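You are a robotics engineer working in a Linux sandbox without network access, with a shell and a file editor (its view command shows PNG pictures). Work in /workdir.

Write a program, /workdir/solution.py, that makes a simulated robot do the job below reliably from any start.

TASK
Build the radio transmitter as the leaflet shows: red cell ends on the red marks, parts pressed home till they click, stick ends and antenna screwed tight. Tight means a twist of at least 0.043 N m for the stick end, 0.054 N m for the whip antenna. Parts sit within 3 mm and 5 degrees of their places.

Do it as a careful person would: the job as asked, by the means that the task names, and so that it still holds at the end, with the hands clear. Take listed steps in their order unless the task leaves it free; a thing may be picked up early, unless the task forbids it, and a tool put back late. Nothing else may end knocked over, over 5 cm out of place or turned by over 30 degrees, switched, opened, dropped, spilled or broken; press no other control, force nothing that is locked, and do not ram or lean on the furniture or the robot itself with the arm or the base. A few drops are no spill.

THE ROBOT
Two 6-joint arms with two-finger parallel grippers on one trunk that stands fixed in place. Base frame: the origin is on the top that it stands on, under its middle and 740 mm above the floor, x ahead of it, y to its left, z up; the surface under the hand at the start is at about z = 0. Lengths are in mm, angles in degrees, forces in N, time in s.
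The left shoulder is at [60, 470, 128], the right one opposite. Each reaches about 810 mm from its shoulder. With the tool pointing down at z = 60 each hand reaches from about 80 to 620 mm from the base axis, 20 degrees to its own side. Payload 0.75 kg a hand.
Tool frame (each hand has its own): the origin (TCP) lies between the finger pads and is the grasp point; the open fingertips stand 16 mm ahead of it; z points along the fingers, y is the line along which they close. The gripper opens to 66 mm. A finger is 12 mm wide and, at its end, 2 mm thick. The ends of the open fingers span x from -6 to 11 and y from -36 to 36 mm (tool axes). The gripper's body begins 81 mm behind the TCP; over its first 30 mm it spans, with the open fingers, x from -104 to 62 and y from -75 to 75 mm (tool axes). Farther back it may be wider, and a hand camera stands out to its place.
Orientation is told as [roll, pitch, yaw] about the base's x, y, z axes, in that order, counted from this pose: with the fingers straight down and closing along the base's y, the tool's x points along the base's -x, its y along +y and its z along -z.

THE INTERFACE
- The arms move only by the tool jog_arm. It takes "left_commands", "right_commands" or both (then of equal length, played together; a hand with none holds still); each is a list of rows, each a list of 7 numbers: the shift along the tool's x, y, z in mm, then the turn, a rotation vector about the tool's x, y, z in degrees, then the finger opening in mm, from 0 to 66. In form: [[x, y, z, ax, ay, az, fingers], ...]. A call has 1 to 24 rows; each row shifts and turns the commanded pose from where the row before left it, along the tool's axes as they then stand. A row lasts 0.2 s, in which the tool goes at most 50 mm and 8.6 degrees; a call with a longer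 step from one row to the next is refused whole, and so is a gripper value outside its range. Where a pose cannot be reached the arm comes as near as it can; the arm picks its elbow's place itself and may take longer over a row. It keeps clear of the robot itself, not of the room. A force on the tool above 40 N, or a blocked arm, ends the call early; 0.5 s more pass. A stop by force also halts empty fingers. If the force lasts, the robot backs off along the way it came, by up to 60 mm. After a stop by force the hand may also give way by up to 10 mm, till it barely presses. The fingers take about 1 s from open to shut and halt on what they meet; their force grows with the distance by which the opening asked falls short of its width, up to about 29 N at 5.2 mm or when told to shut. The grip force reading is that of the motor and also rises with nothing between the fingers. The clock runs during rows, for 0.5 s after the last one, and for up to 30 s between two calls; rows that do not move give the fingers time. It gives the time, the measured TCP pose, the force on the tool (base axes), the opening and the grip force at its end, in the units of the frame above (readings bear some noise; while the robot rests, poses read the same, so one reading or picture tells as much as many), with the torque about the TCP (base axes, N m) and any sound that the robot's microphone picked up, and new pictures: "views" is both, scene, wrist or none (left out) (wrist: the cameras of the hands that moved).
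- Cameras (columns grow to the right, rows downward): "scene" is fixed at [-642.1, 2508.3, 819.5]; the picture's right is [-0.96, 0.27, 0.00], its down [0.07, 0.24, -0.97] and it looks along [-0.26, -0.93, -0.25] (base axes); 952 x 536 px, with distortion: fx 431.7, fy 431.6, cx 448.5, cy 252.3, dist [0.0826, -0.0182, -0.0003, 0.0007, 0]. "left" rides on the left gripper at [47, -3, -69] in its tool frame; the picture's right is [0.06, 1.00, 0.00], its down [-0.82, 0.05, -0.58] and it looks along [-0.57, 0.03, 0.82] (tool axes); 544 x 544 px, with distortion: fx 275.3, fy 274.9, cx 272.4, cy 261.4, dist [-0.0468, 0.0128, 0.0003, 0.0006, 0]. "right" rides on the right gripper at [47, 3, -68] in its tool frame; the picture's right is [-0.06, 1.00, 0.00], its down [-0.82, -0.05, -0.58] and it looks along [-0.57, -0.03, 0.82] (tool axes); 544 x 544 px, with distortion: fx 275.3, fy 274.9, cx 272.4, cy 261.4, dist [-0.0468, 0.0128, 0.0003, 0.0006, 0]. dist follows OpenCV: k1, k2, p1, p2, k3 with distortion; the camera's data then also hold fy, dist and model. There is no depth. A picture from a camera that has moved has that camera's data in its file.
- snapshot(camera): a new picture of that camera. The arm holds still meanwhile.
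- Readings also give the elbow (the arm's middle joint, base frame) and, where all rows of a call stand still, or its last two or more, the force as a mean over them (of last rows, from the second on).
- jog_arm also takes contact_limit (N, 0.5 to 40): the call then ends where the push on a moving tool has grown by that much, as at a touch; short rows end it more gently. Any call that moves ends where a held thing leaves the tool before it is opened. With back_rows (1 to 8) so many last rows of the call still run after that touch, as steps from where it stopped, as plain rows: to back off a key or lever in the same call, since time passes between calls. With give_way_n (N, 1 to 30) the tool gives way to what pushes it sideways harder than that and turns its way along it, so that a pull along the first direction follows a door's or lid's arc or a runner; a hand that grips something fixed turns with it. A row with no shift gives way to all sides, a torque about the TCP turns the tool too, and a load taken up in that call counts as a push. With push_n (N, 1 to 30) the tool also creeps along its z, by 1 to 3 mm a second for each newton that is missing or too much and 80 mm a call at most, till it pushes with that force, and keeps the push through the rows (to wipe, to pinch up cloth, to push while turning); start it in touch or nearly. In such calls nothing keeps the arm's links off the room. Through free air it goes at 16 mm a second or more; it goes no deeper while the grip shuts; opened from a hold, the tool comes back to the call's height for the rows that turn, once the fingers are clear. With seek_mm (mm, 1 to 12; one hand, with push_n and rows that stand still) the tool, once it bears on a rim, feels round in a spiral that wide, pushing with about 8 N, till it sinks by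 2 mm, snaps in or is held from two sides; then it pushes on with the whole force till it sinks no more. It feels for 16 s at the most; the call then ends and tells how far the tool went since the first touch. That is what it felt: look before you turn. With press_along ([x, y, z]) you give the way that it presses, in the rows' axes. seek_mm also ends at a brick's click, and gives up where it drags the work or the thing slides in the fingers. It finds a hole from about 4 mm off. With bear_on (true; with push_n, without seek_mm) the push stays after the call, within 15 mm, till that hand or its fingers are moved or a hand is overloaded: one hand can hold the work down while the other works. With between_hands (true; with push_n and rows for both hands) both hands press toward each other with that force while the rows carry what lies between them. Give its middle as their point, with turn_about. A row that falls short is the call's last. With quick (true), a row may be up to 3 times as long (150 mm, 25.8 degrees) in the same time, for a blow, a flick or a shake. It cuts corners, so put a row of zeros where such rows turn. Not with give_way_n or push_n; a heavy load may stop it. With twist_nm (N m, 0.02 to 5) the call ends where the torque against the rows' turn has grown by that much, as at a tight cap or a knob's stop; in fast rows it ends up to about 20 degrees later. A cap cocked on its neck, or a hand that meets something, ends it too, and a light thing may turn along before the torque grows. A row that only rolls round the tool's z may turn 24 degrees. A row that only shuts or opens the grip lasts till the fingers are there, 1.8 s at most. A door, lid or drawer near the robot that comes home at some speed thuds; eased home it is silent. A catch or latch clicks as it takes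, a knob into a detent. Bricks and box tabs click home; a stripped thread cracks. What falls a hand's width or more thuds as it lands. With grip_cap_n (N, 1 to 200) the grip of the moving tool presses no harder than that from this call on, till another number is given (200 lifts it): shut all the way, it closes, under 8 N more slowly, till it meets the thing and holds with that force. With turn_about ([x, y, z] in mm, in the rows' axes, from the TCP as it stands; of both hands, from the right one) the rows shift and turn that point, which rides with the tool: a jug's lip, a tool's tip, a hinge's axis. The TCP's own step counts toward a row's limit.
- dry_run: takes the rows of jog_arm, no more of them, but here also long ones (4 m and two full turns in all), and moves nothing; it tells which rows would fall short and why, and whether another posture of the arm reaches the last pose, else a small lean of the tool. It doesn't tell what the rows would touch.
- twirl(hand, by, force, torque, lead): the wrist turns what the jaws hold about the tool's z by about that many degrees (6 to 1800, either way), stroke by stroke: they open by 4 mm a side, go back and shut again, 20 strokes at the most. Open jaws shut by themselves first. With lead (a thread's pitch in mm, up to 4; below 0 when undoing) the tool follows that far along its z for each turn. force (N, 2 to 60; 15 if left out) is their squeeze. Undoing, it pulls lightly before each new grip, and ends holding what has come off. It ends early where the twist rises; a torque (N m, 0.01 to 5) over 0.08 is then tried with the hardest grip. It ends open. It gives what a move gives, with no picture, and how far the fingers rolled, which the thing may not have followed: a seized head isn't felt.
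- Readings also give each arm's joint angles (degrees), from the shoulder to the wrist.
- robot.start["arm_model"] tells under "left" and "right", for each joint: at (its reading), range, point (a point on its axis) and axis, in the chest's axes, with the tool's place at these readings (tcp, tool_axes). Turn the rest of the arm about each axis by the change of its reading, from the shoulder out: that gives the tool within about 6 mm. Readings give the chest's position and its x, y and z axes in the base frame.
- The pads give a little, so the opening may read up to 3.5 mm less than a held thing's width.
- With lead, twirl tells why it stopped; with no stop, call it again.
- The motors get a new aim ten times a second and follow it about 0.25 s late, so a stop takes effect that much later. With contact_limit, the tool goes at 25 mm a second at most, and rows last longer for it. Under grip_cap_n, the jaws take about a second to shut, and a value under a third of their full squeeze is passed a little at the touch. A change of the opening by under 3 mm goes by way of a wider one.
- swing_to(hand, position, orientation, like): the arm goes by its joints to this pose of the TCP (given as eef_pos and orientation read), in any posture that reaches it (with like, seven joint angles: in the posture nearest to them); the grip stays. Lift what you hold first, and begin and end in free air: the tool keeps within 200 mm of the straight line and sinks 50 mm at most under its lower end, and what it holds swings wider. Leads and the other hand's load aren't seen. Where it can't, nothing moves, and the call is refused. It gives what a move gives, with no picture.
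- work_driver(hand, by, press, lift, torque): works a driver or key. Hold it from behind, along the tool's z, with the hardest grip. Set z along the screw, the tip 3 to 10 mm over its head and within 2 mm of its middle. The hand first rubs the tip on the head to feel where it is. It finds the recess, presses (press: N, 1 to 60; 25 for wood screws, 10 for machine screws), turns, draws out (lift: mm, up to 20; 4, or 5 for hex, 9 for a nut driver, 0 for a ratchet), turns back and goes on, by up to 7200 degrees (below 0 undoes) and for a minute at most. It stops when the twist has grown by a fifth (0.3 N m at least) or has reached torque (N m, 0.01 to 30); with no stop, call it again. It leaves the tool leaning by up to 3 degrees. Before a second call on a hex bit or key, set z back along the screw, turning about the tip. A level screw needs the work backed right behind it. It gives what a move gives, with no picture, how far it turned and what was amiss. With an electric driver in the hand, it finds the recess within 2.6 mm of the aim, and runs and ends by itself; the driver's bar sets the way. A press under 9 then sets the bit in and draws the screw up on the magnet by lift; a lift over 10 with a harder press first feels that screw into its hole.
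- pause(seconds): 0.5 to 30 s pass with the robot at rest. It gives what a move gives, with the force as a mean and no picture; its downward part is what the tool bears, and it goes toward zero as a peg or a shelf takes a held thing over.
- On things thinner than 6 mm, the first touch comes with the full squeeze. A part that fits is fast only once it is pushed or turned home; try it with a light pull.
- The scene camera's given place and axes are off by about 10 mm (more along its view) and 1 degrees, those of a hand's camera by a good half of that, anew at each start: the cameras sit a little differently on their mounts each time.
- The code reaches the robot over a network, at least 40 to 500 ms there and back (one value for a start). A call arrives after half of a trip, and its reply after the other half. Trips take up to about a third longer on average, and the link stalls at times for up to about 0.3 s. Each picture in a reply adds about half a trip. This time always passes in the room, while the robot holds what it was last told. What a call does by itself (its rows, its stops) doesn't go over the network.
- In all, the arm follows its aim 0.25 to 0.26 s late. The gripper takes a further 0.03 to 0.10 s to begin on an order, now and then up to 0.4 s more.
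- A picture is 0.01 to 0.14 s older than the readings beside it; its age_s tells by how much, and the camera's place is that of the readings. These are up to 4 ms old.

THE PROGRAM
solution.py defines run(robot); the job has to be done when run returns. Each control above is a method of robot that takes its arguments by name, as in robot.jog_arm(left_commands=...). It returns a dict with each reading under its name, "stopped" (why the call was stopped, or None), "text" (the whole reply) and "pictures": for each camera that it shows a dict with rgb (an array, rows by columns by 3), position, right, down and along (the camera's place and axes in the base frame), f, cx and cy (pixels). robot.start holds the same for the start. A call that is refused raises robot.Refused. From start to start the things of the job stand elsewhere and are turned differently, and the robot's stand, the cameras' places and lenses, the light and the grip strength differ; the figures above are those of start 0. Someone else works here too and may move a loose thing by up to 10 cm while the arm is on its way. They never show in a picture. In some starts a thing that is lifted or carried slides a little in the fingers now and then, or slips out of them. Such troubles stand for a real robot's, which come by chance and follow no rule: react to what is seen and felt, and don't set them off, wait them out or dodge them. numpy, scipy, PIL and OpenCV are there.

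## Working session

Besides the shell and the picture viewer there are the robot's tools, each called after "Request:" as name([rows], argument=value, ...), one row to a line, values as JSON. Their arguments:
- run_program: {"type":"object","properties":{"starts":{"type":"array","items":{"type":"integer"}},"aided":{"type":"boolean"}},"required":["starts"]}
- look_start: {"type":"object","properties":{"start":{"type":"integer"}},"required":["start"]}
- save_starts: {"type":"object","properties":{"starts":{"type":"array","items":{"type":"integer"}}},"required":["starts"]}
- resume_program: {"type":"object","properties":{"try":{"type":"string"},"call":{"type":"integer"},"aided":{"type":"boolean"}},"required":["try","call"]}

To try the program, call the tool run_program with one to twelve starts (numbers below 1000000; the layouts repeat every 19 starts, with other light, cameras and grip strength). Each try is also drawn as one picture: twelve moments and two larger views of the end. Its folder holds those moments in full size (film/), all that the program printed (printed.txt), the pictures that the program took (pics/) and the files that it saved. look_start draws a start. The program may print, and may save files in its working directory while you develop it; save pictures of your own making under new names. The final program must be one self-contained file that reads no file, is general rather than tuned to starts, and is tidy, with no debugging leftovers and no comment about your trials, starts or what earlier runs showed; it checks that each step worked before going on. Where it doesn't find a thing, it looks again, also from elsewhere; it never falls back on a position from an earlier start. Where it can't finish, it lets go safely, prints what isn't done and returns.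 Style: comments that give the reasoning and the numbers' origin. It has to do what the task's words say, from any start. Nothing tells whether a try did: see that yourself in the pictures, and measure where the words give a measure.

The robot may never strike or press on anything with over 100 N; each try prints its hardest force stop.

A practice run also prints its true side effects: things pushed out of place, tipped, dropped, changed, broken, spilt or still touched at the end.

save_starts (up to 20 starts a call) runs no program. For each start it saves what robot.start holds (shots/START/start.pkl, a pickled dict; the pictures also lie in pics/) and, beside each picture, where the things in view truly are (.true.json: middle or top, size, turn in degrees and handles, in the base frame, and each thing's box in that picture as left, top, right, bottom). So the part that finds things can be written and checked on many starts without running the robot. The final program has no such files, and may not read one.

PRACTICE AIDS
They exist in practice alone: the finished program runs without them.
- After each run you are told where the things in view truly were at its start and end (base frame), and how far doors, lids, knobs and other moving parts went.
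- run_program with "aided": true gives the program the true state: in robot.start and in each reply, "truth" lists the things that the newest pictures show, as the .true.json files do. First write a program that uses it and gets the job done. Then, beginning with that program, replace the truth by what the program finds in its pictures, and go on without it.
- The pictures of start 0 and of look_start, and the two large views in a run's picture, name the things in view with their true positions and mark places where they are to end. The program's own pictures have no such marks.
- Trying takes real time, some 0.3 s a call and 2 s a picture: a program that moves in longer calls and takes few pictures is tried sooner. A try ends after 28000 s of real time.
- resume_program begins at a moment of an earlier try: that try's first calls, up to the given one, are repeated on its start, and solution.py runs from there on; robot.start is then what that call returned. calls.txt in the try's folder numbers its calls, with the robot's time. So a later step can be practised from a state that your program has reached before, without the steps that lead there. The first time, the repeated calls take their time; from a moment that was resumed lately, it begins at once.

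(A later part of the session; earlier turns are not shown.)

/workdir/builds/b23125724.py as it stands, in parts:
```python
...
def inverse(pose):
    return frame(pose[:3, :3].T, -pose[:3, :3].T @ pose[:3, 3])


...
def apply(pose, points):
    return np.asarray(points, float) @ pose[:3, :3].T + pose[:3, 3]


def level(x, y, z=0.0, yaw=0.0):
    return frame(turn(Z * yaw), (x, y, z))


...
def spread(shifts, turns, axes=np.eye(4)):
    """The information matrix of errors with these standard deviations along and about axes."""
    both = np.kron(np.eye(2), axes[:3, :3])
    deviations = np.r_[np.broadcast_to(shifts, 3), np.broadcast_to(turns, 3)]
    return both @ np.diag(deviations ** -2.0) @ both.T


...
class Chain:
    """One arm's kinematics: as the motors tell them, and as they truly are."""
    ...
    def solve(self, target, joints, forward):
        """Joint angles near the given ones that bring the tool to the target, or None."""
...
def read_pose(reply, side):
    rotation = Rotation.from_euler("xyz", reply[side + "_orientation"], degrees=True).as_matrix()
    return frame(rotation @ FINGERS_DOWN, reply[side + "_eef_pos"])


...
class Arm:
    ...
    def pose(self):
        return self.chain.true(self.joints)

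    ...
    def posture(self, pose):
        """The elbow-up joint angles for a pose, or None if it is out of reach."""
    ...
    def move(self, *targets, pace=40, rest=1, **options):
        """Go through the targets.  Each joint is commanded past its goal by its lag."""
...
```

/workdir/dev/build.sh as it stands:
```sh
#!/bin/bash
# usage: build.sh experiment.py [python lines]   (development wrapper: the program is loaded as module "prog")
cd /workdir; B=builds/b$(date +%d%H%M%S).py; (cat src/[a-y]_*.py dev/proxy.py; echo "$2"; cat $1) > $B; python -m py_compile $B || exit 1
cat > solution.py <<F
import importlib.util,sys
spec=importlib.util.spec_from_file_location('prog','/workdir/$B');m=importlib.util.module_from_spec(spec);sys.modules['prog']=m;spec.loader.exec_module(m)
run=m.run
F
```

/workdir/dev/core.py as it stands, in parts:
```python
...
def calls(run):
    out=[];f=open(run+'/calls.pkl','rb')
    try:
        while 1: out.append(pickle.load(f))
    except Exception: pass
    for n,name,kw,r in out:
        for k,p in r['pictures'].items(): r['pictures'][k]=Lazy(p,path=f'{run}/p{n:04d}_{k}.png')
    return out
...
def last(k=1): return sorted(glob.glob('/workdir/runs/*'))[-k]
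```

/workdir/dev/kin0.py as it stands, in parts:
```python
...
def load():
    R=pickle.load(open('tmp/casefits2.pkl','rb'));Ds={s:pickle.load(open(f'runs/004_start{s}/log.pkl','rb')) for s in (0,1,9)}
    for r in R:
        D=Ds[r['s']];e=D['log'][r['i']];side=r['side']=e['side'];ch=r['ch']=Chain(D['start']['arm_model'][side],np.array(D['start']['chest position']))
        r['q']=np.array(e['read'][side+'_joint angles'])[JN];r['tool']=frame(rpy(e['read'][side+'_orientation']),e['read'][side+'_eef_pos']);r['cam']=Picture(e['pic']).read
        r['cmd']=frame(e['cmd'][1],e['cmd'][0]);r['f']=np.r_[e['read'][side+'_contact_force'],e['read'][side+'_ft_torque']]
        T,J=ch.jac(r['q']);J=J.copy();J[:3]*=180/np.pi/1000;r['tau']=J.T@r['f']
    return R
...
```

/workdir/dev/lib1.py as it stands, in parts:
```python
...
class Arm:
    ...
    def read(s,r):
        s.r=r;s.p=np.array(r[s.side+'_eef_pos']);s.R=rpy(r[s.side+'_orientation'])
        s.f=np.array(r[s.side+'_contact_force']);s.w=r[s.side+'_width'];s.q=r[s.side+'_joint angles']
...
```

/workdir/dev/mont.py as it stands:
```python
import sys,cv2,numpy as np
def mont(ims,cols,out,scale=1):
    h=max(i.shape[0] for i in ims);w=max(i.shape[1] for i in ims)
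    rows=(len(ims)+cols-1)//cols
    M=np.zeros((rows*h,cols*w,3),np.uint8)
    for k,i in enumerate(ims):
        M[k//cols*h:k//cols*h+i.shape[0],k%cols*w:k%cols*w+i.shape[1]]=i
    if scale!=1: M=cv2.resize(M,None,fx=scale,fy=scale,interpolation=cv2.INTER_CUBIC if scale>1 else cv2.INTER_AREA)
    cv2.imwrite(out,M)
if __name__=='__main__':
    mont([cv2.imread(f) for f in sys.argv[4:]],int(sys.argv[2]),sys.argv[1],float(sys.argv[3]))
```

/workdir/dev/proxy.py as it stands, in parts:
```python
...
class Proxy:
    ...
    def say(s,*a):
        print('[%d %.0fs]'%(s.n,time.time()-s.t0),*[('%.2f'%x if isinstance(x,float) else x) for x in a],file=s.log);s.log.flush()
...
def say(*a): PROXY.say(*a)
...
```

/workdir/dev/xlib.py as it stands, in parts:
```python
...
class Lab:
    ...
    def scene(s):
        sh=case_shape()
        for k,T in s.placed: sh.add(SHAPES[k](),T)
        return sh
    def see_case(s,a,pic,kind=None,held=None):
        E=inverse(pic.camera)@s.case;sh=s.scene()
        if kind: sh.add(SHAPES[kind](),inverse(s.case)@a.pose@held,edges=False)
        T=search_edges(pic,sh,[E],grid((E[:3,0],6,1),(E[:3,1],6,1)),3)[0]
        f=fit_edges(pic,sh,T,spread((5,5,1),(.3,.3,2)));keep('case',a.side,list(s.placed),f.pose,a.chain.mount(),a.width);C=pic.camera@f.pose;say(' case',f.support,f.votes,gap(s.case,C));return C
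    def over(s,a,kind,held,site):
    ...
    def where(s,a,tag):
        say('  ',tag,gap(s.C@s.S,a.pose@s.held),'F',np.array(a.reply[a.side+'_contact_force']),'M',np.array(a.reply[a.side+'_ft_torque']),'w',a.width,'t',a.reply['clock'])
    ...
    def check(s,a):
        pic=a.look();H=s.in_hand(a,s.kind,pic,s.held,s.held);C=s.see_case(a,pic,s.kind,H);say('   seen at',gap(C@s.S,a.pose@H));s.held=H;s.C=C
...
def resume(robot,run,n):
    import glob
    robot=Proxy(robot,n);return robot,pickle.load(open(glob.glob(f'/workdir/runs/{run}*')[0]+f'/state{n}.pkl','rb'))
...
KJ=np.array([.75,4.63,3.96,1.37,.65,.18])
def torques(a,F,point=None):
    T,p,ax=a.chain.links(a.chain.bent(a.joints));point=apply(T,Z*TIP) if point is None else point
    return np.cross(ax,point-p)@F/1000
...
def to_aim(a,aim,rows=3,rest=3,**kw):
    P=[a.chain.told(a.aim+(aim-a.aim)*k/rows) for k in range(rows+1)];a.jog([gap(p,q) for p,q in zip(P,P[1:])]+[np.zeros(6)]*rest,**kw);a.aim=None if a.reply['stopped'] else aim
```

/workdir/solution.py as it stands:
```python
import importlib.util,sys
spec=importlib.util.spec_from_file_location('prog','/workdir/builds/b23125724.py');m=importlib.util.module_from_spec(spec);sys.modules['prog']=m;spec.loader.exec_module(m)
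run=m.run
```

```bash
cd /workdir/dev; python - <<'E'
from core import *
C=calls(last());st=pickle.load(open('/workdir/shots/0/start.pkl','rb'));c=Chain(st,'left');D_=[]
for n,name,kw,r in C[2:]:
    qr=np.array(r['left_joint angles'])[JOINTS];T=read_pose(r,'left');q=c.solve(T,qr,c.told);D_.append(q-qr)
    if n>96: print(n,r['clock'],qr,q-qr,r['left_eef_pos'],r['left_orientation'],r['right_eef_pos'],np.array(r['right_joint angles'])[JOINTS])
print(np.mean(D_,0),np.std(D_,0))
E
```

```text
97 221.8 [50.5 39.2 58.3 -0.4 84.9 56.6] [ 0.06  0.03 -0.15 -0.02  0.08  0.04] [394.9, 65.5, 84.5] [2.2, 0.9, 6.1] [240.8, -337.1, 202.1] [ 35.9 -24.5 119.1   0.5  86.7  -3.2]
98 223.9 [50.4 39.2 57.9 -0.4 85.3 56.8] [ 0.04  0.02 -0.07 -0.06  0.09  0.02] [395.8, 66.4, 86.3] [2.3, 0.9, 6.4] [240.8, -337.1, 202.1] [ 35.9 -24.5 119.1   0.5  86.7  -3.2]
99 226.1 [50.3 38.8 58.3 -0.3 85.1 56.3] [ 0.05  0.   -0.06 -0.02  0.05  0.02] [395.7, 67.0, 88.0] [2.0, 0.9, 6.0] [240.8, -337.1, 202.1] [ 35.9 -24.5 119.1   0.5  86.7  -3.2]
100 228.3 [50.2 39.3 58.1 -0.4 84.8 56.7] [-0.01 -0.01 -0.    0.01 -0.05  0.07] [398.1, 66.9, 84.2] [2.0, 0.8, 6.6] [240.8, -337.1, 202.1] [ 35.9 -24.5 119.1   0.5  86.7  -3.2]
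101 230.5 [50.3 39.3 58.1 -0.3 84.9 56.5] [ 0.02 -0.02  0.03  0.02  0.01 -0.01] [396.4, 66.4, 84.1] [2.1, 1.0, 6.2] [240.8, -337.1, 202.1] [ 35.9 -24.5 119.1   0.5  86.7  -3.2]
102 232.1 [50.3 39.4 58.1 -0.3 84.9 56.5] [ 0.07 -0.04  0.   -0.04  0.04  0.04] [396.2, 66.3, 83.5] [2.2, 1.0, 6.2] [240.8, -337.1, 202.1] [ 35.9 -24.5 119.1   0.5  86.7  -3.2]
103 234.3 [50.4 39.7 57.3 -0.3 85.4 56.6] [-0.04  0.08 -0.07  0.05  0.06 -0.08] [397.0, 65.0, 84.2] [2.2, 1.1, 6.2] [240.8, -337.1, 202.1] [ 35.9 -24.5 119.1   0.5  86.7  -3.2]
104 235.8 [50.4 39.8 57.3 -0.3 85.4 56.6] [-0.03 -0.02  0.01  0.05 -0.02 -0.08] [396.9, 65.0, 83.8] [2.2, 1.1, 6.2] [240.8, -337.1, 202.1] [ 35.9 -24.5 119.1   0.5  86.7  -3.2]
105 237.0 [50.4 39.8 57.3 -0.3 85.3 56.6] [ 0.05 -0.02  0.01  0.05  0.08  0.01] [396.3, 64.5, 83.8] [2.2, 1.1, 6.2] [240.8, -337.1, 202.1] [ 35.9 -24.5 119.1   0.5  86.7  -3.2]
106 238.2 [50.4 39.8 57.8 -0.3 85.  56.6] [ 0.03  0.03 -0.11  0.08  0.08 -0.02] [396.0, 65.0, 81.3] [2.3, 1.2, 6.2] [240.8, -337.1, 202.1] [ 35.9 -24.5 119.1   0.5  86.7  -3.2]
107 239.4 [50.6 39.8 58.1 -0.2 84.7 56.8] [-0.05  0.03 -0.09 -0.02  0.07 -0.1 ] [395.0, 64.5, 79.7] [2.3, 1.2, 6.2] [240.8, -337.1, 202.1] [ 35.9 -24.5 119.1   0.5  86.7  -3.2]
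108 240.5 [50.7 39.8 58.2 -0.2 84.6 56.9] [-0.02 -0.01  0.01 -0.01  0.01 -0.07] [393.9, 63.9, 79.0] [2.3, 1.2, 6.2] [240.8, -337.1, 202.1] [ 35.9 -24.5 119.1   0.5  86.7  -3.2]
109 241.7 [50.7 39.8 58.3  0.1 84.4 56.9] [ 0.02  0.01 -0.05  0.03  0.01  0.04] [393.0, 62.5, 78.6] [2.0, 1.4, 6.3] [240.8, -337.1, 202.1] [ 35.9 -24.5 119.1   0.5  86.7  -3.2]
110 242.9 [50.7 39.8 58.3  0.1 84.4 56.9] [ 0.02  0.09 -0.14  0.06  0.15  0.03] [392.8, 62.6, 78.3] [2.1, 1.5, 6.3] [240.8, -337.1, 202.1] [ 35.9 -24.5 119.1   0.5  86.7  -3.2]
111 244.1 [50.8 39.8 58.4  0.1 84.4 57.1] [ 0.06  0.03  0.03  0.06 -0.06 -0.04] [391.6, 62.1, 77.5] [2.1, 1.5, 6.3] [240.8, -337.1, 202.1] [ 35.9 -24.5 119.1   0.5  86.7  -3.2]
112 245.2 [50.8 40.  58.4  0.4 84.7 57.1] [ 0.06  0.05 -0.05  0.03  0.03  0.02] [390.1, 62.4, 76.0] [2.4, 2.0, 6.4] [240.8, -337.1, 202.1] [ 35.9 -24.5 119.1   0.5  86.7  -3.2]
113 246.4 [50.9 40.1 58.4  0.4 84.6 57.1] [-0.03 -0.03 -0.08  0.03  0.13  0.03] [390.1, 62.3, 75.9] [2.4, 2.0, 6.4] [240.8, -337.1, 202.1] [ 35.9 -24.5 119.1   0.5  86.7  -3.2]
114 247.6 [51.  40.1 58.4  0.4 84.4 57.3] [ 0.01 -0.02 -0.05  0.06  0.07 -0.03] [389.5, 60.8, 75.6] [2.2, 1.9, 6.4] [240.8, -337.1, 202.1] [ 35.9 -24.5 119.1   0.5  86.7  -3.2]
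115 248.8 [51.1 40.1 58.4  0.4 84.4 57.4] [-0.03  0.01 -0.04  0.06  0.03 -0.07] [389.1, 60.4, 75.3] [2.2, 1.9, 6.4] [240.8, -337.1, 202.1] [ 35.9 -24.5 119.1   0.5  86.7  -3.2]
116 249.9 [51.2 40.1 58.6  0.4 84.2 57.5] [-0.01  0.    0.04  0.07 -0.04 -0.05] [388.1, 59.9, 73.9] [2.2, 1.9, 6.4] [240.8, -337.1, 202.1] [ 35.9 -24.5 119.1   0.5  86.7  -3.2]
[ 0.02  0.   -0.03  0.01  0.04  0.01] [0.04 0.05 0.07 0.04 0.07 0.05]
```

```bash
cd /workdir; python - <<'E'
s=open('dev/xlib.py').read()
s=s.replace("spread((5,5,1),(.3,.3,2))","spread((5,5,.3),(.05,.05,2))").replace("for k,T in s.placed: sh.add(SHAPES[k](),T)","for k,T in s.placed: sh.add(SHAPES[k](),T,edges=False)")
s+='''
def at(L,a,z,off=(0,0)): return L.C@L.S@level(off[0],off[1],z)@inverse(L.held)
def state(L,a): return gap(L.C@L.S,a.pose@L.held)
def press(L,a,f,z=None):
    e=state(L,a);T=at(L,a,e[2] if z is None else z,e[:2]);a.move(T,pace=5,rest=0) if a.aim is None else None
    q=a.posture(T);base=q+a.lag.mean(0);F=-Z*f
    to_aim(a,base+torques(a,F,apply(T@L.held,Z*10))/KJ,rows=4);L.where(a,'press %d'%f)
def unpress(L,a):
    if a.aim is None: return
    to_aim(a,a.joints+a.lag.mean(0),rows=2,rest=1)
'''
open('dev/xlib.py','w').write(s)
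E
cat > dev/x2.py <<'E'
def run(robot):
    robot,L=resume(robot,'009',63);a=L.arms['left'];rng=np.random.default_rng(0)
    for yaw in (0,270,180):
        a.move(at(L,a,50),pace=10);L.over(a,'gimbal',L.held,(-56,16,yaw));tested=False
        for k in range(7):
            off=rng.uniform(-1,1,2)*(k<5);a.move(at(L,a,33.5,off),pace=5,rest=3);e0=state(L,a);a.move(at(L,a,25,off),pace=3,rest=3);e=state(L,a)
            say('peck',off,'before',e0[:3],'after',e,'F',np.array(a.reply['left_contact_force']),'IN' if e[2]<28.5 else 'blocked')
            if e[2]<28.5 and not tested:
                tested=True;press(L,a,8,20);press(L,a,16,20)
                if 'heard' in a.reply: return
                unpress(L,a)
            if e[2]<28.5 or k==3:
                a.move(at(L,a,40,state(L,a)[:2]),pace=5,rest=1);L.check(a)
E
cat dev/xlib.py dev/x2.py > tmp/x.py; dev/build.sh tmp/x.py
```

```text
(no output)
```

Request:
resume_program(try="009_start0", call=63, aided=true)

```text
start 0: the program ran to its end; ended at 293 s after 98 calls; force stops 0; side effects: tx gimbal1 is still touched; picture: runs/013_start0/film.png
truly, at the start (base frame, mm): transmitter case middle [334.0, 50.0, 20.0], turned -90.0 degrees; stick gimbal middle [489.0, 283.0, 23.0], turned -86.0 degrees; screen module middle [235.0, 196.0, 11.0], turned -81.0 degrees; gimbal bezel middle [310.0, 246.0, 8.0], turned 152.0 degrees; stick end middle [468.0, 207.0, 8.0], turned -179.0 degrees; button module middle [211.0, -307.0, 14.0], turned 172.0 degrees; trim wheel middle [507.0, -55.0, 8.0], turned 178.0 degrees; round cell middle [102.0, -30.0, 9.0], turned -158.0 degrees; gimbal bezel middle [98.0, 92.0, 8.0], turned -10.0 degrees; stick end middle [393.0, -71.0, 8.0], turned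 -162.0 degrees; button module middle [364.0, -212.0, 14.0], turned -86.0 degrees; trim wheel middle [437.0, -215.0, 8.0], turned -92.0 degrees; round cell middle [219.0, -5.0, 9.0], turned -114.0 degrees; battery cover middle [444.0, -28.0, 11.0], turned -97.0 degrees; whip antenna middle [490.0, -190.0, 48.0], turned -90.0 degrees; drone battery middle [290.0, -280.0, 11.0], turned -84.0 degrees
truly, at the end (base frame, mm): transmitter case middle [334.0, 51.0, 20.0], turned -90.0 degrees; stick gimbal middle [489.0, 283.0, 23.0], turned -86.0 degrees; stick gimbal middle [345.0, 115.0, 66.0], turned 89.0 degrees; screen module middle [340.0, 51.0, 31.0], turned -90.0 degrees; gimbal bezel middle [310.0, 246.0, 8.0], turned 152.0 degrees; stick end middle [468.0, 207.0, 8.0], turned -179.0 degrees; button module middle [211.0, -307.0, 14.0], turned 172.0 degrees; trim wheel middle [507.0, -55.0, 8.0], turned 178.0 degrees; round cell middle [102.0, -30.0, 9.0], turned -158.0 degrees; gimbal bezel middle [98.0, 92.0, 8.0], turned -10.0 degrees; stick end middle [393.0, -71.0, 8.0], turned -162.0 degrees; button module middle [364.0, -212.0, 14.0], turned -86.0 degrees; trim wheel middle [437.0, -215.0, 8.0], turned -92.0 degrees; battery cover middle [444.0, -28.0, 11.0], turned -97.0 degrees; whip antenna middle [490.0, -190.0, 48.0], turned -90.0 degrees; drone battery middle [290.0, -280.0, 11.0], turned -84.0 degrees
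```

```bash
cd /workdir; grep -v -e ' held ' -e 'seen at' $(ls -d runs/* | tail -1)/log.txt | cut -c1-190
```

```text
[66 11s]  case 0.98 278.97 [-0.01 -0.5   0.26  0.07 -0.1   0.09]
[67 14s]  above [0.16 1.48 0.2 ]
[67 14s]    ready [-0.13  0.09 32.53 -0.05  0.19  0.05] F [0.4 1.7 1.3] M [-0.07 -0.02  0.04] w 38.90 t 146.20
[69 17s] peck [ 0.27 -0.46] before [-0.17 -0.17 32.44] after [-0.14 -0.04 26.34  0.12 -0.13  0.14] F [ 0.4 -1.4  1.5] IN
[70 20s]    press 8 [-0.4  -0.54 21.33  0.12 -0.13  0.04] F [ 0.5 -1.2  2.1] M [-0.01 -0.01 -0.01] w 38.90 t 151.40
[71 23s]    press 16 [-0.59 -0.54 20.23  0.12 -0.13  0.04] F [ 4.2 -6.2 13.6] M [ 0.27 -0.01  0.01] w 38.90 t 153.30
[74 30s]  case 0.98 278.13 [-0.07 -0.57  0.1   0.06 -0.14 -0.02]
[76 34s] peck [-0.92 -0.97] before [-0.15  0.5  33.04] after [-0.54 -0.11 26.83  0.07 -0.07  0.04] F [ 2.6 -2.2  1.4] IN
[78 40s]  case 0.98 255.13 [-0.81 -0.78 -0.06  0.05 -0.09  0.18]
[80 44s] peck [0.63 0.83] before [-0.49 -0.16 32.23] after [ 1.31  0.01 31.96 -0.22 -0.43  0.1 ] F [-3.5  2.5 16.4] blocked
[82 49s] peck [0.21 0.46] before [ 1.07  0.8  35.97] after [ 2.76  2.96 32.85  0.96 -0.71 -0.25] F [-3.   2.4 22.4] blocked
[84 54s]  case 0.94 272.54 [-0.64 -0.44  0.08  0.08 -0.14  0.17]
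[86 59s] peck [0.09 0.87] before [-0.72  0.35 29.94] after [-0.05 -0.42 21.14 -0.18  0.11  0.05] F [-0.7 -1.2  4.1] IN
[88 63s]  case 0.97 268.88 [-1.25 -1.08  0.09  0.06 -0.15  0.2 ]
[90 67s] peck [ 0. -0.] before [-1.55  1.13 33.05] after [-0.33  2.24 30.49  0.42 -0.22  0.48] F [-1.1  1.7 11.2] blocked
[92 72s] peck [ 0. -0.] before [ 0.57  0.49 34.35] after [ 0.31 -0.11 21.5  -0.33  0.25  0.07] F [-0.3 -1.1  1.8] IN
[94 76s]  case 0.97 268.42 [-1.41 -1.27  0.25  0.05 -0.16  0.19]
[97 86s]  case 0.80 111.59 [-1.57 -1.12  0.28 -0.   -0.01  0.24]
[100 92s]  above [0.7  0.74 0.28] [1.13 0.36 0.29] [0.17 0.13 0.26]
[100 92s]    ready [-0.   -0.14 33.86  0.23 -0.07  0.09] F [-1.9  2.6  0. ] M [ 0.11  0.07 -0.01] w 38.90 t 197.80
[102 97s] peck [ 0.46 -0.65] before [ 0.7  -0.66 32.75] after [-0.98  0.14 31.74  0.37  0.42  0.2 ] F [ 0.2  1.4 12.7] blocked
[104 103s] peck [0.73 0.08] before [-0.61  0.18 31.6 ] after [-2.    0.28 29.18  0.39  0.71  0.2 ] F [ 3.4  1.2 14. ] blocked
[106 107s] peck [-0.4  -0.15] before [-1.05  0.04 29.36] after [-1.28  0.44 29.13  0.27  0.43 -0.01] F [ 3.  -1.6  3.8] blocked
[108 112s] peck [-0.94 -0.75] before [-0.09  0.12 32.05] after [-2.06  0.19 26.68  0.43  0.02  0.1 ] F [ 2.5 -0.9 12.6] IN
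[109 114s]    press 8 [-2.64  0.33 26.42  0.55  0.21  0.21] F [ 1.7  0.2 18.8] M [0.31 0.16 0.02] w 38.90 t 212.20
[110 118s]    press 16 [-3.42  0.16 26.24  0.56  0.42  0.01] F [ 1.6  0.  28.1] M [ 0.2  -0.04  0.  ] w 38.90 t 214.40
[113 124s]  case 0.69 76.99 [ 0.37  0.07  0.22 -0.01 -0.01  0.29]
[115 129s] peck [0.34 0.29] before [ 2.69 -0.49 30.26] after [ 0.1   0.13 28.48  0.29  0.22  0.42] F [-0.3  0.5 14. ] IN
[117 132s]  case 0.75 92.00 [ 0.18  0.37 -0.11 -0.    0.01  0.3 ]
[119 136s] peck [ 0. -0.] before [ 1.26  0.45 26.34] after [-0.12  0.97 25.58  0.12  0.21 -0.22] F [ 3.6 -3.3 -1.4] IN
[121 141s]  case 0.73 91.00 [ 0.01  0.25 -0.   -0.01  0.01  0.27]
[123 145s] peck [0. 0.] before [ 0.16 -0.53 33.74] after [ 0.44 -0.65 23.69  0.07 -0.02 -0.09] F [-0.3 -2.1  4.7] IN
[125 149s]  case 0.67 88.97 [-0.04  0.34 -0.05 -0.    0.01  0.41]
[129 166s]  case 0.87 121.00 [-0.51 -0.04 -0.09 -0.01  0.02 -0.03]
[130 168s]  above [0.51 0.18 0.22]
[130 168s]    ready [ 0.31 -0.46 33.84 -0.13  0.09  0.15] F [ 3.9 -5.  -0.2] M [0.08 0.03 0.03] w 38.90 t 248.80
[132 172s] peck [0.37 0.3 ] before [ 0.76  0.28 33.7 ] after [ 0.52  0.44 25.12 -0.13  0.1   0.15] F [ 1.  -0.3  1.5] IN
[133 174s]    press 8 [ 0.02  0.3  24.7  -0.22  0.3   0.15] F [ 0.6 -2.   8.8] M [0.11 0.08 0.03] w 38.90 t 254.00
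[134 177s]    press 16 [-0.08  0.2  24.5  -0.22  0.3   0.15] F [ 0.9 -2.1 14.8] M [-0.02  0.    0.  ] w 38.90 t 256.00
[137 183s]  case 0.84 96.00 [ 0.21  0.11  0.07 -0.03  0.01  0.09]
[139 186s] peck [ 0.38 -0.22] before [-0.3  -0.83 34.26] after [-0.83 -0.33 25.97  0.12  0.29  0.02] F [-0.3 -2.   8.9] IN
[141 190s]  case 0.79 92.00 [ 1.52  0.   -0.23 -0.04  0.   -0.01]
[143 194s] peck [-0.73  0.44] before [ 0.01  1.01 32.36] after [-0.84 -0.61 27.35 -0.15  0.38  0.35] F [-1.4 -0.8  8.3] IN
[145 198s]  case 0.82 91.00 [ 0.04  0.23 -0.13 -0.02  0.01  0.06]
[147 202s] peck [ 0.05 -0.38] before [ 0.29  0.03 34.04] after [-2.25 -0.58 30.66 -0.15  0.64 -0.16] F [-0.9 -0.8 14.7] blocked
[149 205s]  case 0.62 85.00 [ 1.5   0.12 -0.06 -0.04 -0.    0.04]
[151 209s] peck [-0.03  0.78] before [-0.8   0.72 33.02] after [-0.43 -0.08 27.37  0.03  0.29 -0.  ] F [ 0.3  0.4 13.1] IN
[153 212s]  case 0.65 89.00 [ 1.64 -0.    0.02 -0.03  0.    0.08]
[155 217s] peck [ 0. -0.] before [ 0.32  0.1  27.19] after [-0.18  0.1  26.62  0.04  0.28  0.21] F [ 4.8 -6.2  0.4] IN
[157 220s]  case 0.74 99.00 [-0.56  0.58  0.06 -0.03 -0.01  0.54]
[159 224s] peck [ 0. -0.] before [ 0.97  1.98 31.56] after [ 0.42  0.24 26.93  0.04 -0.1  -0.12] F [-1.1  0.1 10.9] IN
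[161 228s]  case 0.80 87.00 [ 1.65  0.25 -0.15 -0.03 -0.    0.04]
```

```bash
cd /workdir; ls; wc -l src/* dev/*.py; cat src/a_geometry.py src/b_vision.py
```

```text
__pycache__
builds
dev
pics
runs
shots
solution.py
src
start0
tmp
    78 src/a_geometry.py
   294 src/b_vision.py
   145 src/c_shapes.py
   127 src/d_chain.py
   188 src/e_arm.py
    39 dev/ba0.py
    85 dev/case0.py
    24 dev/case1.py
    43 dev/case2.py
     9 dev/case3.py
    59 dev/core.py
    47 dev/fing0.py
    16 dev/fing1.py
    13 dev/fr0.py
     6 dev/fr1.py
     7 dev/fr2.py
    51 dev/kin0.py
    66 dev/kin1.py
    14 dev/lay.py
    29 dev/lib0.py
    62 dev/lib1.py
    11 dev/mont.py
    15 dev/parts0.py
    28 dev/proxy.py
    22 dev/see.py
    12 dev/t1.py
    20 dev/t2.py
    11 dev/t3.py
    22 dev/t4.py
    19 dev/t5.py
    18 dev/t6.py
    10 dev/t7.py
    56 dev/vis0.py
    43 dev/x1.py
    13 dev/x2.py
    92 dev/xlib.py
  1794 total
from dataclasses import dataclass, field
from functools import lru_cache
from itertools import product

import cv2
import numpy as np
from scipy.spatial.transform import Rotation

# ---------------------------------------------------------------- geometry
# Poses are 4x4 matrices; lengths are in mm, angles in degrees, forces in N.

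X, Y, Z = np.eye(3)
FINGERS_DOWN = np.diag([-1.0, 1.0, -1.0])  # the tool's axes at roll = pitch = yaw = 0


def unit(vector):
    vector = np.asarray(vector, float)
    return vector / np.maximum(np.linalg.norm(vector, axis=-1, keepdims=True), 1e-12)


def frame(rotation=np.eye(3), place=(0, 0, 0)):
    pose = np.eye(4)
    pose[:3, :3], pose[:3, 3] = rotation, place
    return pose


def inverse(pose):
    return frame(pose[:3, :3].T, -pose[:3, :3].T @ pose[:3, 3])


def turn(vector):
    return cv2.Rodrigues(np.radians(np.asarray(vector, float)))[0]


def turn_vector(rotation):
    return Rotation.from_matrix(rotation[:3, :3]).as_rotvec(degrees=True)


def step(change):
    """The pose that three shifts and a rotation vector stand for."""
    return frame(turn(change[3:]), change[:3])


def gap(start, end):
    """The step from one pose to another, in the axes of the first."""
    between = inverse(start) @ end
    return np.r_[between[:3, 3], turn_vector(between)]


def apply(pose, points):
    return np.asarray(points, float) @ pose[:3, :3].T + pose[:3, 3]


def level(x, y, z=0.0, yaw=0.0):
    return frame(turn(Z * yaw), (x, y, z))


def yaw_of(pose):
    return np.degrees(np.arctan2(pose[1, 0] - pose[0, 1], pose[0, 0] + pose[1, 1]))


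def lean_of(pose):
    return np.degrees(np.arccos(np.clip(abs(pose[2, 2]), 0, 1)))


def shifted(pose, shift):
    return frame(place=shift) @ pose


def distance(first, second):
    """How far apart two poses are over the table."""
    return np.linalg.norm(first[:2, 3] - second[:2, 3])


def wrapped(angle, period=360):
    return (angle + period / 2) % period - period / 2


# ---------------------------------------------------------------- pictures
# A tint says how the logarithm of the colour changes on crossing an edge into a thing.  Ratios
# of colours hardly depend on the light or on a camera's colour cast.

ANY = np.zeros(3)
LIGHT = unit([1, 1, 1])
DARK = -LIGHT
RED = unit([1, -0.6, -0.6])
GREEN = unit([-1, 0.6, -0.1])
YELLOW = unit([0.6, 0.4, -1])
BLUE = unit([-1, -0.1, 0.9])
PURPLE = unit([0.2, -1, 0.7])
BLACK_LEVEL = 20  # added before taking logarithms, so that grain in the dark counts for little


def agreement(change, tint):
    """How strongly a change of log colour speaks for an edge of this tint."""
    return np.where(tint.any(-1), (change * tint).sum(-1), 0.6 * np.linalg.norm(change, axis=-1))


class Picture:
    """One picture of a hand camera.  Its poses are those of things in the camera's frame."""

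    def __init__(self, shot):
        self.colours = cv2.GaussianBlur(shot["rgb"].astype(np.float32), (0, 0), 0.7)
        self.focal = np.array([shot["f"], shot["fy"]])
        self.centre = np.array([shot["cx"], shot["cy"]])
        self.distortion = np.array(shot["dist"], float)
        axes = np.array([shot["right"], shot["down"], shot["along"]]).T
        self.read_pose = frame(Rotation.from_matrix(axes).as_matrix(), shot["position"])
        self.free = np.ones(self.colours.shape[:2], np.uint8)  # not covered by the fingers
        self.camera = None  # the camera's calibrated pose in the base frame

    def project(self, points):
        flat = np.clip(points[..., :2] / np.maximum(points[..., 2:], 1.0), -2, 2)
        k1, k2, p1, p2, k3 = self.distortion
        x, y = flat[..., :1], flat[..., 1:]
        r2 = x * x + y * y
        skew = np.concatenate([2 * p1 * x * y + p2 * (r2 + 2 * x * x),
                               2 * p2 * x * y + p1 * (r2 + 2 * y * y)], -1)
        return (flat * (1 + r2 * (k1 + r2 * (k2 + r2 * k3))) + skew) * self.focal + self.centre

    def rays(self, pixels):
        matrix = np.r_[np.c_[np.diag(self.focal), self.centre], [Z]]
        pixels = np.asarray(pixels, float).reshape(-1, 1, 2)
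        flat = cv2.undistortPoints(pixels, matrix, self.distortion)[:, 0]
        return np.c_[flat, np.ones(len(flat))]

    def sample(self, pixels, image=None):
        """Colours at a two-dimensional array of pixels."""
        pixels = pixels.astype(np.float32)
        return cv2.remap(self.colours if image is None else image, pixels[..., 0], pixels[..., 1],
                         cv2.INTER_LINEAR, borderMode=cv2.BORDER_REPLICATE)

    def shows(self, pixels):
        size = np.array(self.free.shape[::-1])
        inside = ((pixels > 3) & (pixels < size - 4)).all(-1)
        index = np.clip(pixels, 0, size - 1).astype(int)
        return inside & (self.free[index[..., 1], index[..., 0]] > 0)

    def edges(self, pixels, normals, tints, reach):
        """Along each normal, the offset and strength of the likeliest edge within reach."""
        along = np.arange(-reach - 1.5, reach + 1.6, 0.5)
        line = pixels[:, None] + along[:, None] * normals[:, None]
        across = normals[:, None, ::-1] * (-1.2, 1.2)
        profile = (self.sample(line) + self.sample(line + across) + self.sample(line - across)) / 3
        ahead, behind, along = profile[:, 4:], profile[:, :-4], along[2:-2]
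        size = np.linalg.norm(ahead - behind, axis=2)
        strength = agreement(np.log((ahead + BLACK_LEVEL) / (behind + BLACK_LEVEL)), tints[:, None])
        peak = (size[:, 1:-1] >= size[:, :-2]) & (size[:, 1:-1] > size[:, 2:])
        nearness = np.exp(-0.5 * (along[1:-1] / (0.8 * reach)) ** 2)
        merit = peak * np.clip(strength[:, 1:-1], 0, 0.5) * nearness
        row, best = np.arange(len(pixels)), merit.argmax(1) + 1
        before, top, after = (size[row, best + k] for k in (-1, 0, 1))
        between = 0.25 * (before - after) / np.minimum(before - 2 * top + after, -1e-6)
        found = merit[row, best - 1] > 0
        return along[best] + found * between, found * strength[row, best]


# ---------------------------------------------------------------- shapes

class Shape:
    """A thing as the edges to look for and the convex solids that hide edges behind them.

    An edge point is six vectors: place, tangent, the side that the tint is told for, the tint,
    and the normals of the two faces that meet there (equal for a mark on one face).
    """

    PLANES = 12  # every solid is kept as this many half-spaces

    def __init__(self, spacing=1.0):
        self.spacing = spacing
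        self.edges = np.zeros((0, 6, 3))
        self.rounds = []  # cones and cylinders, whose outline depends on the eye
        self.solids = np.zeros((0, self.PLANES, 4))

    @staticmethod
    def _stack(*vectors):
        return np.stack(np.broadcast_arrays(*(np.asarray(v, float) for v in vectors)), 1)

    def _spread(self, length):
        count = max(int(length / self.spacing + 0.25), 2)
        return ((np.arange(count) + 1) / (count + 1))[:, None]

    def line(self, start, end, side, tint, faces=(Z, Z)):
        run = np.subtract(end, start)
        points = start + self._spread(np.linalg.norm(run)) * run
        self.edges = np.r_[self.edges, self._stack(points, unit(run), side, tint, *faces)]

    def patch(self, x, y, z, half_x, half_y, tint):
        """A level rectangle that differs from its surroundings by the tint."""
        for out, half_out, run in ((X, half_x, Y * half_y), (Y, half_y, X * half_x)):
            for sign in (-1, 1):
                middle = np.array([x, y, z]) + sign * half_out * out
                self.line(middle - run, middle + run, -sign * out, tint)

    def ring(self, middle, radius, tint, axis=Z, rim=False):
        """A disc that differs from its surroundings, or the rim at the end of a cylinder."""
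        first = unit(np.cross(axis, Y if abs(axis[1]) < 0.9 else X))
        angle = 2 * np.pi * self._spread(2 * np.pi * radius)
        out = np.cos(angle) * first + np.sin(angle) * np.cross(axis, first)
        side, second_face = (-out - axis, out) if rim else (-out, axis)
        points = self._stack(middle + radius * out, np.cross(axis, out), side, tint, axis, second_face)
        self.edges = np.r_[self.edges, points]

    def solid(self, normals, points):
        planes = np.c_[normals, (np.asarray(normals) * points).sum(1)]
        self.solids = np.r_[self.solids, [np.resize(planes, (self.PLANES, 4))]]

    def box(self, xs, ys, zs, tint=None):
        """A block; without a tint it only hides things."""
        low, high = np.sort([xs, ys, zs], axis=1).T
        self.solid(np.r_[np.eye(3), -np.eye(3)], [high] * 3 + [low] * 3)
        if tint is None:
            return
        middle, half = (low + high) / 2, (high - low) / 2
        for run, first, second in ((X, Y, Z), (Y, Z, X), (Z, X, Y)):
            for a, b in product((first, -first), (second, -second)):
                centre = middle + (a + b) * half
                self.line(centre - run * half, centre + run * half, -a - b, tint, (a, b))

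    def cone(self, start, end, radii, tint=None, rims=(True, True)):
        """A cylinder or a cone with the given radii at its two ends."""
        start, end = np.array(start, float), np.array(end, float)
        radii = np.broadcast_to(radii, 2)
        axis = unit(end - start)
        first = unit(np.cross(axis, Y if abs(axis[1]) < 0.9 else X))
        angle = np.linspace(0, 2 * np.pi, self.PLANES - 2, endpoint=False)[:, None]
        out = np.cos(angle) * first + np.sin(angle) * np.cross(axis, first)
        slope = (radii[0] - radii[1]) / np.linalg.norm(end - start)
        # The prism is kept inside the true surface, so that it does not hide its own outline.
        self.solid(np.r_[out + 0.93 * slope * axis, [axis, -axis]],
                   np.r_[start + 0.93 * radii[0] * out, [end, start]])
        if tint is None:
            return
        self.rounds.append((start, end, radii, tint))
        for middle, radius, way, wanted in zip((start, end), radii, (-axis, axis), rims):
            if wanted:
                self.ring(middle, radius, tint, way, rim=True)

    def add(self, other, pose, edges=True):
        """Take in another shape at a pose; without its edges it only hides things."""
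        rotation = pose[:3, :3]
        normals = other.solids[..., :3] @ rotation.T
        self.solids = np.r_[self.solids, np.dstack([normals, other.solids[..., 3] + normals @ pose[:3, 3]])]
        if edges:
            moved = other.edges[::max(round(self.spacing / other.spacing), 1)] @ rotation.T
            moved[:, 0] += pose[:3, 3]
            moved[:, 3] = moved[:, 3] @ rotation
            self.edges = np.r_[self.edges, moved]
            self.rounds += [(apply(pose, a), apply(pose, b), r, t) for a, b, r, t in other.rounds]
        return self

    def _flanks(self, eye):
        """The two lines along which each cone is seen edge on."""
        for start, end, radii, tint in self.rounds:
            axis, length = unit(end - start), np.linalg.norm(end - start)
            height = (eye - start) @ axis
            aside = eye - start - height * axis
            cosine = (radii[0] + (radii[1] - radii[0]) * height / length) / max(np.linalg.norm(aside), 1e-6)
            if abs(cosine) < 0.95:
                for sine in np.sqrt(1 - cosine ** 2) * np.array([-1, 1]):
                    out = cosine * unit(aside) + sine * np.cross(axis, unit(aside))
                    foot, run = start + radii[0] * out, end - start + (radii[1] - radii[0]) * out
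                    facing = unit(eye - foot)
                    yield self._stack(foot + self._spread(length) * run, unit(run), -out, tint, facing, facing)

    def hides(self, eye, points):
        """Which of the points lie behind one of the solids."""
        rays = points - eye
        rate = rays @ self.solids[..., :3].reshape(-1, 3).T
        rate = rate.reshape(len(points), len(self.solids), self.PLANES) + 1e-9
        crossing = (self.solids[..., 3] - self.solids[..., :3] @ eye) / rate
        enter = np.where(rate < 0, crossing, 0).max(2, initial=0)
        leave = np.where(rate > 0, crossing, 1).min(2, initial=1)
        return ((leave - enter) * np.linalg.norm(rays, axis=1)[:, None] > 0.6).any(1)

    def outline(self, picture, pose, clipped=True):
        """The edge points in view: places, pixels, normals in the picture, tints and weights."""
        eye = inverse(pose)[:3, 3]
        edges = np.concatenate([self.edges, *self._flanks(eye)])
        facing = (edges[:, 4:] * unit(eye - edges[:, :1])).sum(2) > 0.08
        seen = apply(pose, edges[:, 0])
        pixels = picture.project(seen)
        keep = facing.any(1) & (seen[:, 2] > 20) & (picture.shows(pixels) if clipped else True)
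        keep[keep] = ~self.hides(eye, edges[keep, 0])
        points, tangents, sides, tints, first, second = edges[keep].transpose(1, 0, 2)
        pixels = pixels[keep]
        # Between two faces that are both in view there is only a change of shade.
        crease = facing[keep].all(1) & ((first * second).sum(1) < 0.9)
        run = (picture.project(apply(pose, points + 0.1 * tangents)) - pixels) / 0.1
        normals = unit(run[:, ::-1] * (-1, 1))
        inward = picture.project(apply(pose, points + 0.1 * sides)) - pixels
        normals *= np.where((normals * inward).sum(1) < 0, -1, 1)[:, None]
        # Points closer than 4 px share their errors, so they share one vote.
        weights = np.minimum(np.linalg.norm(run, axis=1) * self.spacing / 4, 1)
        return points, pixels, normals, tints * ~crease[:, None], weights * np.where(crease, 0.4, 1)


@dataclass
class Fit:
    pose: np.ndarray
    support: float = 0.0  # the share of the expected edges that were found
    votes: float = 0.0  # how much edge that is, in stretches of 4 px
    information: np.ndarray = field(default_factory=lambda: np.zeros((6, 6)))  # about the pose


EDGE_NOISE = 0.5  # px; several times the scatter of one edge point, as neighbours err alike


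def edge_equations(picture, shape, pose, reach):
    """Edge points with the pixels where they were found, and how these move with the pose."""
    points, pixels, normals, tints, weights = shape.outline(picture, pose)
    if len(points) < 6:
        return None
    offsets, strength = picture.edges(pixels, normals, tints, reach)
    slope = np.stack([((picture.project(apply(pose, points + 0.05 * axis)) - pixels) * normals).sum(1) / 0.05
                      for axis in (X, Y, Z)], 1)
    jacobian = np.c_[slope, np.radians(np.cross(points, slope))]
    return points, pixels + offsets[:, None] * normals, normals, jacobian, weights, np.clip(strength / 0.25, 0, 1)


def fit_edges(picture, shape, pose, prior, expected=None, reaches=(6, 4, 2.5, 2)):
    """The pose at which the shape's edges lie best on the picture's.

    The prior is an information matrix, in the shape's axes, about the expected pose.
    """
    expected = pose if expected is None else expected
    for reach in reaches:
        equations = edge_equations(picture, shape, pose, reach)
        if equations is None:
            return Fit(pose)
        points, found, normals, jacobian, weights, clear = equations
        for _ in range(3):
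            misses = ((found - picture.project(apply(pose, points))) * normals).sum(1)
            trust = weights * clear / (1 + (3.5 * misses / reach) ** 2) ** 2 / EDGE_NOISE ** 2
            information = jacobian.T @ (jacobian * trust[:, None])
            pull = jacobian.T @ (trust * misses) + prior @ gap(pose, expected)
            pose = pose @ step(np.linalg.solve(information + prior, pull))
    votes = (weights * (np.abs(misses) < 1) * (clear > 0.35)).sum()
    return Fit(pose, votes / weights.sum(), votes, information)


def grid(*runs):
    """All sums of steps along some directions; a run is (direction, half span, step)."""
    lines = [np.arange(-(span // pitch), span // pitch + 1)[:, None] * pitch * np.asarray(way)
             for way, span, pitch in runs]
    return np.array([sum(steps) for steps in product(*lines)])


def search_edges(picture, shape, poses, shifts, blur, count=3):
    """The few best of some trial poses, each tried with all shifts (in the camera's axes)."""
    logs = cv2.GaussianBlur(np.log(picture.colours + BLACK_LEVEL), (0, 0), 0.5 * blur)
    ranked = []
    for pose in poses:
        points, pixels, normals, tints, weights = shape.outline(picture, pose, clipped=False)
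        near = np.flatnonzero((np.abs(pixels - picture.centre) < 1.2 * picture.centre).all(1))
        if len(near) < 6:
            continue
        some = near[::len(near) // 120 + 1]
        moved, inward = picture.project(apply(pose, points[some]) + shifts[:, None]), blur * normals[some]
        change = picture.sample(moved + inward, logs) - picture.sample(moved - inward, logs)
        merit = np.clip(agreement(change, tints[some]), -0.3, 0.6) * picture.shows(moved) @ weights[some]
        ranked.append((merit.max() * len(near) / len(some), shifted(pose, shifts[merit.argmax()])))
    return [pose for _, pose in sorted(ranked, key=lambda entry: -entry[0])[:count]]


def spread(shifts, turns, axes=np.eye(4)):
    """The information matrix of errors with these standard deviations along and about axes."""
    both = np.kron(np.eye(2), axes[:3, :3])
    deviations = np.r_[np.broadcast_to(shifts, 3), np.broadcast_to(turns, 3)]
    return both @ np.diag(deviations ** -2.0) @ both.T
```

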